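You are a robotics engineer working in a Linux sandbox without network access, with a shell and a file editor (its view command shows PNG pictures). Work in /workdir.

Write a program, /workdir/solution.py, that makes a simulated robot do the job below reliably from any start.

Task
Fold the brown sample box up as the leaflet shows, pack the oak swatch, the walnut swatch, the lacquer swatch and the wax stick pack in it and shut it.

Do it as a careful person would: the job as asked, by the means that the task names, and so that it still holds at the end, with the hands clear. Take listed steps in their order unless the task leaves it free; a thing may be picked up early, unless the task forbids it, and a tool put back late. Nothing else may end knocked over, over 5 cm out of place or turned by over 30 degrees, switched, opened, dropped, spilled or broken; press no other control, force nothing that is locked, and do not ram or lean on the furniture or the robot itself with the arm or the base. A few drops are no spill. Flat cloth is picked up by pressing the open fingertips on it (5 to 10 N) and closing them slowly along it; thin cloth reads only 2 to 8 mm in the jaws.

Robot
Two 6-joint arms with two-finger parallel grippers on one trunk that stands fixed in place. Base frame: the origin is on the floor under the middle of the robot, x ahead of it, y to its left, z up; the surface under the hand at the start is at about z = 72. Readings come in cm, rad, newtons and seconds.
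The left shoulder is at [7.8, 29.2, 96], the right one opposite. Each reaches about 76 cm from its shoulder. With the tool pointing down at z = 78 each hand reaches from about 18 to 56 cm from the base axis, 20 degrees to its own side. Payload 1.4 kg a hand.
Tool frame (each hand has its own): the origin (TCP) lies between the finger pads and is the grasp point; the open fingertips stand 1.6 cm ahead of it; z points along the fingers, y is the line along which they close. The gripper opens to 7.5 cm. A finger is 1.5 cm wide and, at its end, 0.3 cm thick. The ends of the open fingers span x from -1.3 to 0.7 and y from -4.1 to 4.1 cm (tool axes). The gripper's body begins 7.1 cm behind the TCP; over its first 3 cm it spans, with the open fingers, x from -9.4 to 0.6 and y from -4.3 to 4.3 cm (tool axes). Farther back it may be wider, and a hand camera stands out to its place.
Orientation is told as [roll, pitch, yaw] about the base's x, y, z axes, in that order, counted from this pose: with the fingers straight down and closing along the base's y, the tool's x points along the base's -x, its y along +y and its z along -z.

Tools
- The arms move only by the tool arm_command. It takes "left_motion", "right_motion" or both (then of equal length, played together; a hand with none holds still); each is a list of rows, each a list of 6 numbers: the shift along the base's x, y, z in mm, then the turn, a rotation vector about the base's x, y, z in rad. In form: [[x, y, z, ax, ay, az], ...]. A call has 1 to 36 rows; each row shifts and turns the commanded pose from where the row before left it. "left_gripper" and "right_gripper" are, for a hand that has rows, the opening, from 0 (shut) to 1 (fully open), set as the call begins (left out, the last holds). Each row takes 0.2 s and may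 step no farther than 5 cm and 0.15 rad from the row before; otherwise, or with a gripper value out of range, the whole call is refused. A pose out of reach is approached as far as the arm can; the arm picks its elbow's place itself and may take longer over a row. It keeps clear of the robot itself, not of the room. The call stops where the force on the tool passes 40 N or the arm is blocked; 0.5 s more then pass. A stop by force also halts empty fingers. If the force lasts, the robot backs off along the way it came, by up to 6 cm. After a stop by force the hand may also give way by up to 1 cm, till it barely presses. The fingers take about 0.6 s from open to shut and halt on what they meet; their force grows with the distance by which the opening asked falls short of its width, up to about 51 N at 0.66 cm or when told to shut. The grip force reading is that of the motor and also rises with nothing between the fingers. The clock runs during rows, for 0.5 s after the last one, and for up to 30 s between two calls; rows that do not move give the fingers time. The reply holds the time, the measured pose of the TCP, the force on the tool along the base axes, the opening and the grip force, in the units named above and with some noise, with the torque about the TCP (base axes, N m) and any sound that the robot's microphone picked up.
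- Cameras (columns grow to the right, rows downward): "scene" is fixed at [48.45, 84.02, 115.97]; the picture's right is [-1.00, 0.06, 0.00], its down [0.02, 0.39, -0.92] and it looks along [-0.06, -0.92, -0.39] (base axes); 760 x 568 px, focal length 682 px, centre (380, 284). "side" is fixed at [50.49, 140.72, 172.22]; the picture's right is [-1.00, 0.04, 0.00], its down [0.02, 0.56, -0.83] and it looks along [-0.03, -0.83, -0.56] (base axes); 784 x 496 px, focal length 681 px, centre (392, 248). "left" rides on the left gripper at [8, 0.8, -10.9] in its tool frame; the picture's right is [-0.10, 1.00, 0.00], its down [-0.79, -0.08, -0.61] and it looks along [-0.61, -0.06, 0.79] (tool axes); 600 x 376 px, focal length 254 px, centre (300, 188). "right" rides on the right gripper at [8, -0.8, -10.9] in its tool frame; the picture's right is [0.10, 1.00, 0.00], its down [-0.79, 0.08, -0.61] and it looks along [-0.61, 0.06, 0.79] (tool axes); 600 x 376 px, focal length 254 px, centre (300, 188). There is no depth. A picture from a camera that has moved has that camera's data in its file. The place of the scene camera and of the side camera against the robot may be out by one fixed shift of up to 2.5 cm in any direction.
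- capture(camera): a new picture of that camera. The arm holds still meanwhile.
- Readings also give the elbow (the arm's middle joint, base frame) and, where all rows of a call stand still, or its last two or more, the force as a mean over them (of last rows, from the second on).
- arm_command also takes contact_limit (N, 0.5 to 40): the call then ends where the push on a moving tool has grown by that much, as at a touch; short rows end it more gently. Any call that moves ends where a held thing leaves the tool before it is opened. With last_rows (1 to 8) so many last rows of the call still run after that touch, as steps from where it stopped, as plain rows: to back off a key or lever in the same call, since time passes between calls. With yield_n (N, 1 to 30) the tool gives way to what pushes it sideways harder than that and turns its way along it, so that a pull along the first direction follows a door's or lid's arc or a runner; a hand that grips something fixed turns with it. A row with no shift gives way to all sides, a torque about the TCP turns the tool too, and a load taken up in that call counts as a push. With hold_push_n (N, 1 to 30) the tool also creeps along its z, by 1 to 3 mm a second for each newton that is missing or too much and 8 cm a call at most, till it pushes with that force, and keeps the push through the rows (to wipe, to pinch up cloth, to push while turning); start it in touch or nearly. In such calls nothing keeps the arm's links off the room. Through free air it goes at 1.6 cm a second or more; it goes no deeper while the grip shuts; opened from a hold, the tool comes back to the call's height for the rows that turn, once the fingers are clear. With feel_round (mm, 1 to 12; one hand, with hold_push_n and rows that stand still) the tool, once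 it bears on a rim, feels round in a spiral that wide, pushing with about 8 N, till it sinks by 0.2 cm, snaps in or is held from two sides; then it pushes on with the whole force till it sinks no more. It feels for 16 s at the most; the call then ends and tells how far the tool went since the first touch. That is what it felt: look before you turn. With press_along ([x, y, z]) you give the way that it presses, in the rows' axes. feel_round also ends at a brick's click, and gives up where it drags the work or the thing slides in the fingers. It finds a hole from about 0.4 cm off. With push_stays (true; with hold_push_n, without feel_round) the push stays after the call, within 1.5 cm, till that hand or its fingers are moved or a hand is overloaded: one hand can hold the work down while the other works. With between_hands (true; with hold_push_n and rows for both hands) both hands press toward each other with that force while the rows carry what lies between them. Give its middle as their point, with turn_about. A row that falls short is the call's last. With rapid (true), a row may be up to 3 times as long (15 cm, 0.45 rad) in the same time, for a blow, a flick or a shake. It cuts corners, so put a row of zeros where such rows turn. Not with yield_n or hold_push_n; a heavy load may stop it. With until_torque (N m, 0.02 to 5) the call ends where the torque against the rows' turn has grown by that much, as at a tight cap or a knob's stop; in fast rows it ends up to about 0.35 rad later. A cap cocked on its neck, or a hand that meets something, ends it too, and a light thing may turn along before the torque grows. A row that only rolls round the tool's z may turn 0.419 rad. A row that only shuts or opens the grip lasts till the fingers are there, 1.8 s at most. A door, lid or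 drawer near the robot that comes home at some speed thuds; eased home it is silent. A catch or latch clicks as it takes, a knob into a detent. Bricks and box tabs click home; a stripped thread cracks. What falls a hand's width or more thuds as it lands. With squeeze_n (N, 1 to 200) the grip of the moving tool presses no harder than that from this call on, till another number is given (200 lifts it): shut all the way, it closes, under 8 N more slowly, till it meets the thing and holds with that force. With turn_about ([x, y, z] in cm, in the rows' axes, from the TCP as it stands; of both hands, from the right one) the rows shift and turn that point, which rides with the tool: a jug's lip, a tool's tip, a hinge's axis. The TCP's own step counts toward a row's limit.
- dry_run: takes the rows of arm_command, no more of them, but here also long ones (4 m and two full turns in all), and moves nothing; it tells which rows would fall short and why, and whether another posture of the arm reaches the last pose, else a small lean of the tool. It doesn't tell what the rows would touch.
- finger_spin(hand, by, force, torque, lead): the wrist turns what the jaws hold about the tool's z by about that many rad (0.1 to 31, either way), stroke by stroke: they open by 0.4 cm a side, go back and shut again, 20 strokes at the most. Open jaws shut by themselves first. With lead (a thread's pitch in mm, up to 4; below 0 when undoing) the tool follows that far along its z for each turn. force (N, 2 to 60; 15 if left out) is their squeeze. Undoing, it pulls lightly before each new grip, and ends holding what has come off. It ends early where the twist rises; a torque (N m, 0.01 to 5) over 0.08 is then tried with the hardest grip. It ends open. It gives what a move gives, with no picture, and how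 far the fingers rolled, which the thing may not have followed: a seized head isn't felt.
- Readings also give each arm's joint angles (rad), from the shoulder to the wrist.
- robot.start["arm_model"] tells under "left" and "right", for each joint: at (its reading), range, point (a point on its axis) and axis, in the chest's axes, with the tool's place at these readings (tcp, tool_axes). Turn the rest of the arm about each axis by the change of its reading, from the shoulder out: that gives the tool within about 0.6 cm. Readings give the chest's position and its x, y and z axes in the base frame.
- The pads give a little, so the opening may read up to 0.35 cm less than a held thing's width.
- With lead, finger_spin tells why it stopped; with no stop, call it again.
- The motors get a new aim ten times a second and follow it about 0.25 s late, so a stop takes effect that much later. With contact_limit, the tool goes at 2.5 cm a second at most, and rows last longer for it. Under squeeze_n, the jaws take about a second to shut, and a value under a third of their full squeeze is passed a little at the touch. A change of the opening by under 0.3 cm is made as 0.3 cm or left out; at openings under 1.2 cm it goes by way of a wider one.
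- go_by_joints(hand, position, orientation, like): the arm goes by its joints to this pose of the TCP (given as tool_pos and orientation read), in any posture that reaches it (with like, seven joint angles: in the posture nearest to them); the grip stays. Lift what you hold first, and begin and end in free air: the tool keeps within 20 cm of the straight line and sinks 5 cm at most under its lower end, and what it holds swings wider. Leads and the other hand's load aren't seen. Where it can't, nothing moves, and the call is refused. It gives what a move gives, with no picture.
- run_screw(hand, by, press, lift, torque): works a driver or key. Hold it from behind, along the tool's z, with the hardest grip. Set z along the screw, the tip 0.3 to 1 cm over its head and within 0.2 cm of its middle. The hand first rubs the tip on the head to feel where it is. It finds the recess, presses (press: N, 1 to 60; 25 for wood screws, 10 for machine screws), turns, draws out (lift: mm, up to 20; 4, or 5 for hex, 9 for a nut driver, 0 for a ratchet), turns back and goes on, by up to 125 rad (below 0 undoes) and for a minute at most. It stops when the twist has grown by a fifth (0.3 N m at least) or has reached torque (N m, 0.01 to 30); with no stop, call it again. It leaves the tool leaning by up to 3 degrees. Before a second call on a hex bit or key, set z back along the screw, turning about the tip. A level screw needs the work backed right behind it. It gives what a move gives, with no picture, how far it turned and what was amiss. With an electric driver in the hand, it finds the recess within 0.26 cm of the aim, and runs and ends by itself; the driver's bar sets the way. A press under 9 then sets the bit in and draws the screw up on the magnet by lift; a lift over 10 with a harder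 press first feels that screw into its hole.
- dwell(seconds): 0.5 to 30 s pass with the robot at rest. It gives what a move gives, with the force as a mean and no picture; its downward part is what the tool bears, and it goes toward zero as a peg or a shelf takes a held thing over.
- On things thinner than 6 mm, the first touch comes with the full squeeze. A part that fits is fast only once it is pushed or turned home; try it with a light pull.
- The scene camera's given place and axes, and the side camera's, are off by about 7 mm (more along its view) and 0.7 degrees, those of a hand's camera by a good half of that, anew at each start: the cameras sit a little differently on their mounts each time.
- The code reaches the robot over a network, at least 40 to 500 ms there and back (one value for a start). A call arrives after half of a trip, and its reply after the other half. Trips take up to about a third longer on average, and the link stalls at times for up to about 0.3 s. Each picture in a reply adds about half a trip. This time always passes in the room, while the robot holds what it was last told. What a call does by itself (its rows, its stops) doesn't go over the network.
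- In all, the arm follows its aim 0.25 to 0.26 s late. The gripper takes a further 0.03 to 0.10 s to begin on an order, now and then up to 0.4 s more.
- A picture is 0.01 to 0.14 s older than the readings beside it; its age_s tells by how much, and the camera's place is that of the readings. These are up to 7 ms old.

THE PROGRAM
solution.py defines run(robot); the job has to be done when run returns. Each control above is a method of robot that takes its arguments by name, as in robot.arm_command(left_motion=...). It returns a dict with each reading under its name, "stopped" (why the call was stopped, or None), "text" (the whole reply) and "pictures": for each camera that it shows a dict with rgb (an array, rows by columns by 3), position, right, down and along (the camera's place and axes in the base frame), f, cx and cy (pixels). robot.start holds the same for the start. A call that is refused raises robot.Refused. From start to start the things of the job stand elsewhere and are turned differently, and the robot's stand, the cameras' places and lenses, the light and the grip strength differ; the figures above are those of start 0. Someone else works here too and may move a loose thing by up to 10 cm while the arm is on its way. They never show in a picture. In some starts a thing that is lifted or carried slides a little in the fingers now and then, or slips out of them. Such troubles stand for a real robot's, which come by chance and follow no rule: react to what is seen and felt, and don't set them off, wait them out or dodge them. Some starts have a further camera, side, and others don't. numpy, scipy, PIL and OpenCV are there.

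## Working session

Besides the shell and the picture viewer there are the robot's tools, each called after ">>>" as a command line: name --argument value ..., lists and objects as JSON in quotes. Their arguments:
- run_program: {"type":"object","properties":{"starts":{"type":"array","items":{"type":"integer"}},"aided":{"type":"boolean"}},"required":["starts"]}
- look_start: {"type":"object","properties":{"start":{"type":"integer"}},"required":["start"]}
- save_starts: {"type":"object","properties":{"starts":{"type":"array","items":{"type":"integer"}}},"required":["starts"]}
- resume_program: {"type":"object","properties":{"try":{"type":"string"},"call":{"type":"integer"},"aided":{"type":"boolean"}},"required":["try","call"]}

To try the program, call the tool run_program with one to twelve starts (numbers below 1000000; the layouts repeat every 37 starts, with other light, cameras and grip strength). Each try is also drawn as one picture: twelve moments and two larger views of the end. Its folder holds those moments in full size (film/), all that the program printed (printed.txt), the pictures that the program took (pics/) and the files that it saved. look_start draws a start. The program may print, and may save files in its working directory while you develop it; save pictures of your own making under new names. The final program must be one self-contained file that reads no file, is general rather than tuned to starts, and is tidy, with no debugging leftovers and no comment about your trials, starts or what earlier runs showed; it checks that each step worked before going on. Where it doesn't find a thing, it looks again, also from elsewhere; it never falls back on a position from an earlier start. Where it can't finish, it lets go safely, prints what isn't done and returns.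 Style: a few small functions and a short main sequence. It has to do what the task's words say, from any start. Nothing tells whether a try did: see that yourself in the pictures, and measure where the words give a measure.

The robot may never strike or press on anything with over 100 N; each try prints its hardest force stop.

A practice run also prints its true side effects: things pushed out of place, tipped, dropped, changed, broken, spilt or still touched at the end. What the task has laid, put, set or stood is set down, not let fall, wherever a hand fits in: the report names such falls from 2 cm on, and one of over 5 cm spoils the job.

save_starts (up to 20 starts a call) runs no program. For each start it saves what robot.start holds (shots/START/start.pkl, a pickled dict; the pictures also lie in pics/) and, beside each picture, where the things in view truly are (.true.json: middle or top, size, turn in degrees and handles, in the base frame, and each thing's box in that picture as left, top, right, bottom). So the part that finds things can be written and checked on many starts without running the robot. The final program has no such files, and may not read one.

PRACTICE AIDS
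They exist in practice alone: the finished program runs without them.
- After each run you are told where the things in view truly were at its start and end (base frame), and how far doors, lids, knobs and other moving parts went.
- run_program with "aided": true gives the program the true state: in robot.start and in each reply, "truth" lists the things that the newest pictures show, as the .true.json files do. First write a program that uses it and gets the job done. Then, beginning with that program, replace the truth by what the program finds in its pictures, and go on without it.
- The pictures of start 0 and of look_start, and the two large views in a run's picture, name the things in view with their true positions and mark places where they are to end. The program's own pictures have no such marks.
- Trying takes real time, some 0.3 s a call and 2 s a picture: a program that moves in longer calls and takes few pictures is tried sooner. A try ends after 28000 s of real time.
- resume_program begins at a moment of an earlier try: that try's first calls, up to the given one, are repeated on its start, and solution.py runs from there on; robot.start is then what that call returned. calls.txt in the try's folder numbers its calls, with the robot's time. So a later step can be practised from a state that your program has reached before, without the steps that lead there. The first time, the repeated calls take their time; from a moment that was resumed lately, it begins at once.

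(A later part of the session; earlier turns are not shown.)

```bash
cd /workdir; wc src/*
```

```text
   92   277  2133 src/a_base.py
  148   991  7215 src/b_model.py
  175  1254  9746 src/c_view.py
  206  1390 10958 src/c_wfind.py
  115   963  6505 src/d_kin.py
  299  1711 14776 src/e_cell.py
   74   349  3149 src/e_survey.py
  536  3143 25206 src/f_fold.py
  120   730  5773 src/g_lid.py
  169  1158  8557 src/h_items.py
   77   235  2227 src/i_main.py
 2011 12201 96245 total
```

```bash
cd /workdir; cat src/a_base.py src/b_model.py
```

```text
import re
from contextlib import contextmanager, suppress
from copy import copy
from functools import cached_property, lru_cache, partial
from itertools import product

import cv2
import numpy as np
from scipy.ndimage import distance_transform_edt, gaussian_filter1d, map_coordinates
from scipy.optimize import minimize
from scipy.spatial.distance import cdist
from scipy.spatial.transform import Rotation

HANDS = ("left", "right")
DOWN = np.diag([-1.0, 1.0, -1.0])
X, Y, Z = np.eye(3)
TIP = 1.6
CARD = 0.3
TABLE = 72.0


def vec(*values):
    return np.array(values, float)


def unit(v):
    return v / np.maximum(np.linalg.norm(v, axis=-1, keepdims=True), 1e-9)


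def rot(v):
    angle = float(np.sqrt(v[0] ** 2 + v[1] ** 2 + v[2] ** 2))
    if angle < 1e-12:
        return np.eye(3)
    k = np.array([[0, -v[2], v[1]], [v[2], 0, -v[0]], [-v[1], v[0], 0]]) / angle
    return np.eye(3) + np.sin(angle) * k + (1 - np.cos(angle)) * k @ k


def rotvec(matrix):
    return Rotation.from_matrix(matrix).as_rotvec()


def turn_z(degrees):
    return rot([0, 0, np.radians(degrees)])


def heading(degrees):
    return vec(np.cos(np.radians(degrees)), np.sin(np.radians(degrees)), 0)


def bearing(v):
    return np.degrees(np.arctan2(v[1], v[0]))


def wrap(degrees, period=360):
    return (degrees + period / 2) % period - period / 2


def ramp(values, none, full):
    return np.clip((values - none) / (full - none), 0, 1)


def tool_axes(back, camera):
    """The tool's axes when its body lies toward `back` of the fingertips and its camera toward `camera`."""
    z = -unit(back)
    x = unit(camera - (camera @ z) * z)
    return np.array([x, np.cross(z, x), z]).T


def leaning(toward, degrees):
    return np.cos(np.radians(degrees)) * Z + np.sin(np.radians(degrees)) * toward


class Failed(Exception):
    """A step did not work."""


class Slipped(Failed):
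    """What the fingers held has left them."""


class FellShort(Failed):
    """An arm did not reach a pose on its way."""


class Lost(Failed):
    """A thing is not seen where it should be."""


class Moved(Failed):
    """An item was found in a new place."""


# ---- The box: panels in the flat blank's frame (cm; x to its right, y to the lid) ----

def mirrored(half):
    return half + [(-x, y) for x, y in half[::-1]]


def make_panels():
    """name: (parent, point on the hinge, outward direction, outline)."""
    panels = {
        "floor": (None, (0, 0), (0, 1), mirrored([(8.65, -7.66), (8.65, 7.66)])),
        "front": ("floor", (0, -7.66), (0, -1), mirrored([(8.75, -12.36), (8.75, -7.66)])),
        "top": ("front", (0, -12.36), (0, -1), mirrored([(8.35, -13.04), (8.35, -12.36)])),
        "inner": ("top", (0, -13.04), (0, -1), mirrored([
            (3.0, -17.55), (3.15, -17.85), (6.3, -17.85), (6.45, -17.55), (8.02, -17.55), (8.35, -13.04)])),
        "back": ("floor", (0, 7.66), (0, 1), mirrored([(8.5, 7.66), (8.5, 12.38)])),
        "lid": ("back", (0, 12.38), (0, 1), mirrored([(8.15, 12.38), (8.15, 26.65)])),
        "tuck": ("lid", (0, 26.65), (0, 1), mirrored([(7.75, 26.65), (6.55, 30.6)]))}
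    for tag, s in (("R", 1), ("L", -1)):
        for name, parent, point, out, outline in (
                ("side", "floor", (8.65, 0), (1, 0), [(8.65, -7.33), (13.35, -7.33), (13.35, 7.33), (8.65, 7.33)]),
                ("fear", "side" + tag, (11, -7.33), (0, -1),
                 [(8.95, -13.3), (12.05, -13.3), (13.17, -11.4), (13.17, -7.33), (8.95, -7.33)]),
                ("bear", "side" + tag, (11, 7.33), (0, 1),
                 [(8.95, 7.33), (13.17, 7.33), (13.17, 10.85), (12.05, 12.75), (8.95, 12.75)]),
                ("wing", "lid", (8.15, 19.5), (1, 0),
                 [(8.15, 13.0), (9.15, 13.3), (10.1, 14.05), (11.1, 15.35), (12.08, 17.05), (12.08, 24.5), (8.15, 25.95)])):
            panels[name + tag] = (parent, (s * point[0], point[1]), (s * out[0], out[1]),
                                  [(s * x, y) for x, y in outline][::s])
    return {name: (parent, vec(*point, CARD / 2), vec(*out, 0), np.array(outline, float))
            for name, (parent, point, out, outline) in panels.items()}


PANELS = make_panels()
NAMES = list(PANELS)
HINGES = [name for name in NAMES[1:] if name != "top"]
SLOTS = [np.array([(s * 2.9, -7.28), (s * 2.9, -6.76), (s * 6.6, -6.76), (s * 6.6, -7.28)][::s]) for s in (1, -1)]


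def panel_frames(angles):
    """Each panel's turn and shift in the box frame, for hinge angles in degrees.

    The inner wall's angle is shared between the two creases of the wall's top.
    """
    frames = {"floor": (np.eye(3), np.zeros(3))}
    angles = {**angles, "top": angles["inner"] / 2, "inner": angles["inner"] / 2}
    for name in NAMES[1:]:
        parent, point, out, _ = PANELS[name]
        turn, shift = frames[parent]
        fold = rot(vec(out[1], -out[0], 0) * np.radians(angles[name]))
        frames[name] = (turn @ fold, shift + turn @ (point - fold @ point))
    return frames


def inside(outline, points):
    x, y = points[..., 0, None], points[..., 1, None]
    a, b = outline, np.roll(outline, -1, 0)
    rise = np.where(a[:, 1] == b[:, 1], 1e-9, b[:, 1] - a[:, 1])
    crossed = ((a[:, 1] > y) != (b[:, 1] > y)) & (x < a[:, 0] + (y - a[:, 1]) * (b[:, 0] - a[:, 0]) / rise)
    return crossed.sum(-1) % 2 == 1


def make_rim():
    """Points along all panel edges: panel, place, outward normal, and whether the edge is a cut."""
    rim = []
    loops = [(i, PANELS[name][3]) for i, name in enumerate(NAMES)] + [(0, slot) for slot in SLOTS]
    for index, outline in loops:
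        for a, b in zip(outline, np.roll(outline, -1, 0)):
            length = np.linalg.norm(b - a)
            if length < 0.9:
                continue
            normal = vec(b[1] - a[1], a[0] - b[0]) / length
            for t in np.linspace(0.35 / length, 1 - 0.35 / length, int(length * 2)):
                point = a + t * (b - a)
                joined = any(inside(p[3], point + 0.05 * normal) for i, p in enumerate(PANELS.values()) if i != index)
                rim.append((index, *point, CARD / 2, *normal, 0, not joined))
    rim = np.array(rim)
    return rim[:, 0].astype(int), rim[:, 1:4], rim[:, 4:7], rim[:, 7] > 0


RIM_PANEL, RIM_POINT, RIM_NORMAL, RIM_CUT = make_rim()


def make_grid():
    """Points all over each panel."""
    grid = np.mgrid[-13.3:13.4:0.7, -17.8:30.6:0.7, CARD / 2:CARD].reshape(3, -1).T
    return {name: np.r_[grid[inside(PANELS[name][3], grid)], RIM_POINT[RIM_PANEL == i]] for i, name in enumerate(NAMES)}


GRID = make_grid()


def card_points(angles, without=()):
    frames = panel_frames(angles)
    return np.concatenate([GRID[name] @ frames[name][0].T + frames[name][1] for name in NAMES if name not in without])


def card_depths(frames, eye, points):
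    """For each panel, where the rays from the eye through the points meet it (1 is at the point)."""
    depths = np.full((len(NAMES), len(points)), np.inf)
    for i, name in enumerate(NAMES):
        turn, shift = frames[name]
        start, ray = (eye - shift) @ turn, (points - eye) @ turn
        face = CARD if start[2] > CARD / 2 else 0.0
        t = (face - start[2]) / np.where(ray[:, 2] == 0, 1e-9, ray[:, 2])
        spot = start + t[:, None] * ray
        hit = (t > 0) & inside(PANELS[name][3], spot)
        if i == 0:
            hit &= ~(inside(SLOTS[0], spot) | inside(SLOTS[1], spot))
        depths[i, hit] = t[hit]
    return depths


def visible_edges(angles, eye):
    """Places where, seen from the eye, the card borders on the background or shows its flutes before other card.

    Returns the panels, the points, the edges' directions, directions that lead off the card, and which are flutes.
    """
    frames = panel_frames(angles)
    turns = np.array([frames[name][0] for name in NAMES])[RIM_PANEL]
    shifts = np.array([frames[name][1] for name in NAMES])[RIM_PANEL]
    middle = np.einsum("nij,nj->ni", turns, RIM_POINT) + shifts
    out, up = np.einsum("nij,nj->ni", turns, RIM_NORMAL), turns[:, :, 2]
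    along, view, reach = np.cross(up, out), unit(eye - middle), np.linalg.norm(eye - middle, axis=1)
    across = unit(np.cross(along, view))
    across *= np.sign((across * out).sum(1))[:, None]
    cut = RIM_CUT * CARD * (view * out).sum(1) / reach
    outer = middle + CARD / 2 * np.where(RIM_CUT[:, None], up * (np.sign((up * across).sum(1)) * np.where(cut > 0.004, 0.4, 1))[:, None], across)
    own = RIM_PANEL[None] == np.arange(len(NAMES))[:, None]
    shown = np.where(own, np.inf, card_depths(frames, eye, middle - across * 0.1)).min(0) > 1 - 0.25 / reach
    behind = np.where(own & (RIM_PANEL > 0), np.inf, card_depths(frames, eye, outer + across * 0.2)).min(0)
    rim = shown & np.isinf(behind) & ((cut > 0.004) | (np.abs((view * up).sum(1)) > 0.1))
    flutes = shown & (np.abs(RIM_NORMAL[:, 0]) > 0.5) & (behind > 1) & (cut > np.where(np.isinf(behind), 0.009, 0.004))
    both = np.r_[np.flatnonzero(rim), np.flatnonzero(flutes)]
    return RIM_PANEL[both], np.r_[outer[rim], middle[flutes]], along[both], across[both], np.arange(len(both)) >= rim.sum()


def carried_by(hinge):
    """Which panels turn with a hinge."""
    moved = {hinge}
    for name in NAMES:
        if PANELS[name][0] in moved:
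            moved.add(name)
    return np.array([name in moved for name in NAMES])


CARRIED = {hinge: carried_by(hinge) for hinge in HINGES}
```

```bash
cd /workdir; cat src/e_cell.py
```

```text
# ---- The robot; poses are (fingertip, tool axes) in the box frame, whose z is 0 on the table ----

def stacked(path):
    return np.array([pose[0] for pose in path]), np.array([pose[1] for pose in path])


class Hand:
    def __init__(self, cell, name):
        self.cell, self.name = cell, name
        self.arm = Kinematics(cell.reply, name)
        self.offset, self.twist, self.lead = np.zeros(3), np.eye(3), np.zeros(3)
        self.command = self.read()
        tip, axes = self.command
        self.mount = camera_mount([cell.reply["pictures"][name]], (tip - TIP * axes[:, 2], axes))

    def reading(self, key):
        return np.array(self.cell.reply[f"{self.name}_{key}"])

    @property
    def width(self):
        return float(self.reading("gripper_width"))

    @property
    def force(self):
        return self.reading("contact_force") @ self.cell.turn

    def read(self):
        axes = Rotation.from_euler("xyz", self.reading("orientation")).as_matrix() @ DOWN
        return self.reading("tool_pos") + TIP * axes[:, 2], axes

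    def to_box(self, pose):
        return (pose[0] + self.offset - self.cell.origin) @ self.cell.turn, self.cell.turn.T @ self.twist @ pose[1]

    def to_base(self, pose):
        return pose[0] @ self.cell.turn.T + self.cell.origin - self.offset, self.twist.T @ self.cell.turn @ pose[1]

    @property
    def pose(self):
        return self.to_box(self.read())

    @property
    def aim(self):
        tip, axes = self.to_box(self.command)
        return tip - self.lead, axes

    def finger(self, toward):
        """Where the inner edge of the fingertip on that side is."""
        tip, axes = self.pose
        return tip + axes[:, 1] * np.sign(axes[:, 1] @ toward) * self.width / 2

    def toward_shoulder(self, spot):
        return unit(((self.arm.points[0] - self.cell.origin) @ self.cell.turn - spot) * vec(1, 1, 0))

    def obstructed(self, tips, axes, width):
        """At which of these poses (base frame) the hand meets something that stands on the table."""
        points = tips[:, None] + hand_points(width) @ axes.transpose(0, 2, 1) + self.offset
        return self.cell.table.meets(points).any(1) & (tips[:, 2] + self.offset[2] > TABLE - 0.5)

    def follows(self, path, width=7.5):
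        """How many of these poses, from the first on, the arm can take with a little to spare."""
        tips, axes = self.to_base(stacked(path))
        count = int(np.cumprod(self.arm.spare(tips, axes, width + 0.6) > self.cell.margin).sum())
        return count and int(np.cumprod(~self.obstructed(tips[:count], axes[:count], width)).sum())

    def reaches(self, path, width=7.5):
        return self.follows(path, width) == len(path)

    def room(self, path, width):
        """The room that the arm takes along these poses."""
        return np.concatenate([self.arm.shape(*self.to_base(pose), width) for pose in path])

    def pushing(self, pose, force, lever=(0, 0, 0)):
        turn = self.cell.turn
        return self.to_box(self.arm.pushing(*self.to_base(pose), turn @ force, turn @ vec(*lever)))

    def rows(self, path, step, turn):
        """For each pose, the rows that lead to it."""
        rows, (tip, axes) = [], self.command
        for pose in path:
            new_tip, new_axes = self.to_base((pose[0] + self.lead, pose[1]))
            shift = new_tip - tip - TIP * (new_axes[:, 2] - axes[:, 2])
            spin = rotvec(new_axes @ axes.T)
            count = int(max(1, np.ceil(np.linalg.norm(shift) / step), np.ceil(np.linalg.norm(spin) / turn)))
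            rows.append([np.r_[10 * shift, spin] / count] * count)
            tip, axes = new_tip, new_axes
        return rows

    def follow(self, rows):
        tip, axes = self.command
        for row in rows:
            turned = rot(row[3:]) @ axes
            tip, axes = tip + row[:3] / 10 + TIP * (turned[:, 2] - axes[:, 2]), turned
        self.command = tip, axes

    def move(self, path, width=None, **options):
        self.cell.move({self: path}, {} if width is None else {self: width}, **options)

    def trim(self, within=0.15, most=1.5, weights=1):
        """Bring the hand to where it is aimed, by leading the soft joints."""
        pose = self.aim
        for _ in range(4):
            miss = (pose[0] - self.pose[0]) * weights
            if np.linalg.norm(miss) < within:
                break
            self.lead = np.clip(self.lead + miss, -most, most)
            self.move([pose])
        note("  trim", self.cell.robot.n, self.lead, (pose[0] - self.pose[0]), np.degrees(rotvec(pose[1] @ self.pose[1].T)).round(1))  # dev

    def feel_table(self):
        """Correct the hand's height while a fingertip rests on the table."""
        tip, axes = self.pose
        note("  felt", (hand_points(round(self.width, 1)) @ axes[2]).min() + tip[2], self.force)  # dev
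        self.offset = self.offset - np.clip((hand_points(round(self.width, 1)) @ axes[2]).min() + tip[2], -1, 1) * Z

    def arc(self, start, goal, rise):
        """Poses (base frame) that lead evenly in the joints from one pose to another, rising on the way."""
        low, high = self.arm.limits.T
        corners = [np.clip(self.arm.inverse(tip + lift * Z, axes), low + 0.06 * (lift > 0), high - 0.06 * (lift > 0))
                   for (tip, axes), lift in ((start, 0), (start, rise), (goal, rise), (goal, 0))]
        return [self.arm.forward(joints)[:2] for a, b in zip(corners, corners[1:])
                for joints in np.linspace(a, b, int(np.ceil(np.abs(b - a).max() / 0.1 - 0.01)) + 1)[1:]] + [goal]

    def hazards(self, path, width, card, other, load):
        """At how many of these poses (base frame) the arm comes too near to anything."""
        tips, axes = stacked(path)
        count = self.obstructed(tips, axes, width).sum() + (trunk_gap(tips, axes, width) < 0).sum()
        for pose in path:
            tip, own = self.to_box(pose)
            count += hand_meets((tip + own[:, 2], own), width, card, 1.0) or tip[2] < 3
            count += gap(self.arm.shape(*pose, width), other) < 2.5
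            count += load and ((np.linalg.norm((card - tip)[:, :2], axis=1) < 4.5) & (card[:, 2] > tip[2] - 1.8)).any()
        return count

    def travel(self, pose, width=None, load=False, tries=3):
        """Go through free air to a pose."""
        cell, wide = self.cell, round(max(self.width, width or 0), 1)
        if self.arm.spare(*self.to_base(pose), self.width if width is None else width) < -0.02:
            raise Failed(f"the {self.name} hand cannot reach {np.round(pose[0])}")
        other = cell.other(self)
        card, other = card_points(cell.angles), other.arm.shape(*other.read(), round(other.width, 1))
        path = min((self.arc(self.command, self.to_base(pose), rise) for rise in (0, 4, 9, 15, 22)),
                   key=lambda path: 100 * self.hazards(path, wide, card, other, load) + len(path))
        note("  hazards", self.name, self.hazards(path, wide, card, other, load)) if self.hazards(path, wide, card, other, load) else 0  # dev
        self.lead = np.zeros(3)
        try:
            self.move([self.to_box(pose) for pose in path], width, step=2.5 if load else 4.5, turn=0.1 if load else 0.145, carrying=load)
        except FellShort:
            if tries == 1:
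                raise
            self.travel(pose, width, load, tries - 1)
        tip, axes = self.read()
        if np.linalg.norm(tip - self.command[0]) > 2.5 or np.linalg.norm(rotvec(axes @ self.command[1].T)) > 0.12:
            note("resync", self.name, tip - self.command[0])  # dev
            self.command = tip, axes

    def back_off(self, distance, width=None):
        """Draw the fingers back along themselves, without any push."""
        tip, axes = self.pose
        with suppress(Failed):
            self.move([(tip, axes), (tip - distance * axes[:, 2], axes)], width)

    def park(self):
        tip = vec(27, 33 if self.name == "left" else -33, 98)
        if np.linalg.norm(self.command[0] - tip) > 3:
            self.travel(self.to_box((tip, DOWN)))

    def view(self):
        """A picture of the hand's camera, placed in the box frame."""
        view = View(self.cell.robot.capture(camera=self.name)["pictures"][self.name], self)
        tip, axes = self.pose
        view.eye, view.axes, view.reading = tip + axes @ (self.mount[0] - TIP * Z), axes @ self.mount[1], self.read()
        return view

    def seen_pose(self, view):
        axes = view.axes @ self.mount[1].T
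        return view.eye - axes @ (self.mount[0] - TIP * Z), axes

    def errors(self, view):
        """The offset and the twist of the arm's readings, from a view that was fitted to the box."""
        tip, axes = self.seen_pose(view)
        return self.cell.in_base(tip) - view.reading[0], self.cell.turn @ axes @ view.reading[1].T

    def look(self, slid=0.0, **unsure):
        """Measure where the hand is against the box, and the hinges named (each with how unsure it is, in degrees).

        slid tells how far (cm) the box may have slid.
        """
        cell, view, (tip, axes), angles = self.cell, self.view(), self.pose, dict(self.cell.angles)
        before = dict(cell.angles), view.eye, view.axes  # dev
        share = fit_close(view, angles, tip, slid, unsure)
        if share < (0.3 if cell.just_surveyed else 0.55):
            looked(self, view, before, slid, unsure, share)  # dev
            raise Lost("the box is not where it should be")
        cell.angles, cell.just_surveyed = angles, False
        (seen, seen_axes), blame = self.seen_pose(view), slid ** 2 / (slid ** 2 + 0.3 ** 2)
        anchor = cell.origin + cell.turn @ tip
        cell.turn = cell.turn @ rot(-blame * rotvec(seen_axes @ axes.T)[2] * Z)
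        cell.origin = anchor - cell.turn @ (tip + blame * (seen - tip) * vec(1, 1, 0))
        self.offset, self.twist = self.errors(view)
        drift = 0.1 * (cell.left.offset + cell.right.offset) * vec(1, 1, 0)
        cell.origin, cell.left.offset, cell.right.offset = cell.origin - drift, cell.left.offset - drift, cell.right.offset - drift
        looked(self, view, before, slid, unsure, share)  # dev


class Cell:
    def __init__(self, robot):
        self.robot, self.reply = robot, robot.start
        self.origin, self.turn = vec(40, 0, TABLE), np.eye(3)
        self.angles, self.margin, self.clicks = dict.fromkeys(HINGES, 0.0), 0.04, 0
        self.table, self.items, self.packed, self.just_surveyed = Table(), {}, {}, False
        self.stations = list(STATIONS)
        self.left, self.right = Hand(self, "left"), Hand(self, "right")

    @property
    def yaw(self):
        return np.degrees(np.arctan2(self.turn[1, 0], self.turn[0, 0]))

    def hear(self, reply):
        self.reply = reply
        self.clicks += reply["text"].count("click")

    def wait(self, seconds):
        self.hear(self.robot.dwell(seconds=seconds))

    def in_base(self, points):
        return points @ self.turn.T + self.origin

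    def supported(self, spot, margin):
        """Whether the table reaches this far round a spot of the box frame."""
        return self.table.free[self.table.cells(self.in_base(spot))] >= margin

    def room_round(self, points):
        """How far these points of the box frame stay from all else on the table."""
        return self.table.room[self.table.cells(self.in_base(points))].min()

    def item(self, name):
        """Where an item lies on the table, in the box frame."""
        spot, yaw = self.items[name]
        return (spot - self.origin) @ self.turn, yaw - self.yaw

    def note_item(self, name, place):
        """Note where an item lies on the table (box frame), or with None that it does not."""
        self.items.pop(name, None)
        if place:
            self.items[name] = self.in_base(place[0] * vec(1, 1, 0)), place[1] + self.yaw
        self.table.lay_out([spot for spot, _ in self.items.values()])

    def other(self, hand):
        return self.left if hand is self.right else self.right

    @contextmanager
    def supposing(self, spot, yaw):
        """Plan for a while as if the box lay there, with more to spare."""
        here = self.origin, self.turn, self.margin
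        self.origin, self.turn, self.margin = vec(*spot, TABLE), turn_z(yaw), 0.1
        try:
            yield
        finally:
            self.origin, self.turn, self.margin = here

    @contextmanager
    def stretching(self, bend):
        """Let the elbows straighten up to this bend for a while."""
        self.left.arm.least_bend = self.right.arm.least_bend = bend
        try:
            yield
        finally:
            self.left.arm.least_bend = self.right.arm.least_bend = Kinematics.least_bend

    def play(self, rows, count, options):
        """Run the hands' rows. Returns None, or else the row at which they stopped and why."""
        for start in range(0, count, 36):
            part = {hand: (own + [np.zeros(6)] * count)[start:min(start + 36, count)] for hand, own in rows.items()}
            self.hear(self.robot.arm_command(**{hand.name + "_motion": [row.tolist() for row in own]
                                                for hand, own in part.items()}, **options))
            why = self.reply["stopped"]
            for hand in (self.left, self.right):
                hand.follow(part.get(hand, ()))
                if why or hand.name + " hand out of reach" in self.reply["text"]:
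                    hand.command = hand.read()
            if why or "out of reach" in self.reply["text"]:
                row = re.search(r"row (\d+)", why or "")
                return start + (int(row[1]) if row else count), why or "a pose was out of reach"

    def move(self, paths, widths, step=2.5, turn=0.12, settle=0, carrying=False, **options):
        """Move the hands through their poses; the widths are in cm. Unless carrying, card may leave the fingers."""
        options.update({hand.name + "_gripper": min(max(width / 7.5, 0), 1) for hand, width in widths.items()})
        idle = {hand: [hand.aim] for hand in (self.left, self.right) if hand not in paths}
        for _ in range(5):
            legs = {hand: hand.rows(path, step, turn) for hand, path in paths.items()}
            rows = {hand: sum(own, []) for hand, own in legs.items()}
            stop = self.play(rows, max(map(len, rows.values())) + settle, options)
            if not stop:
                return
            if carrying or "left the tool" not in stop[1]:
                break
            paths = {**idle, **{hand: path[min(np.searchsorted(np.cumsum([*map(len, legs[hand])]), stop[0]), len(path) - 1):]
                                for hand, path in paths.items()}}
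        raise (Slipped if "left the tool" in stop[1] else FellShort if re.search("out of reach|blocked", stop[1]) else Failed)(stop[1])
```

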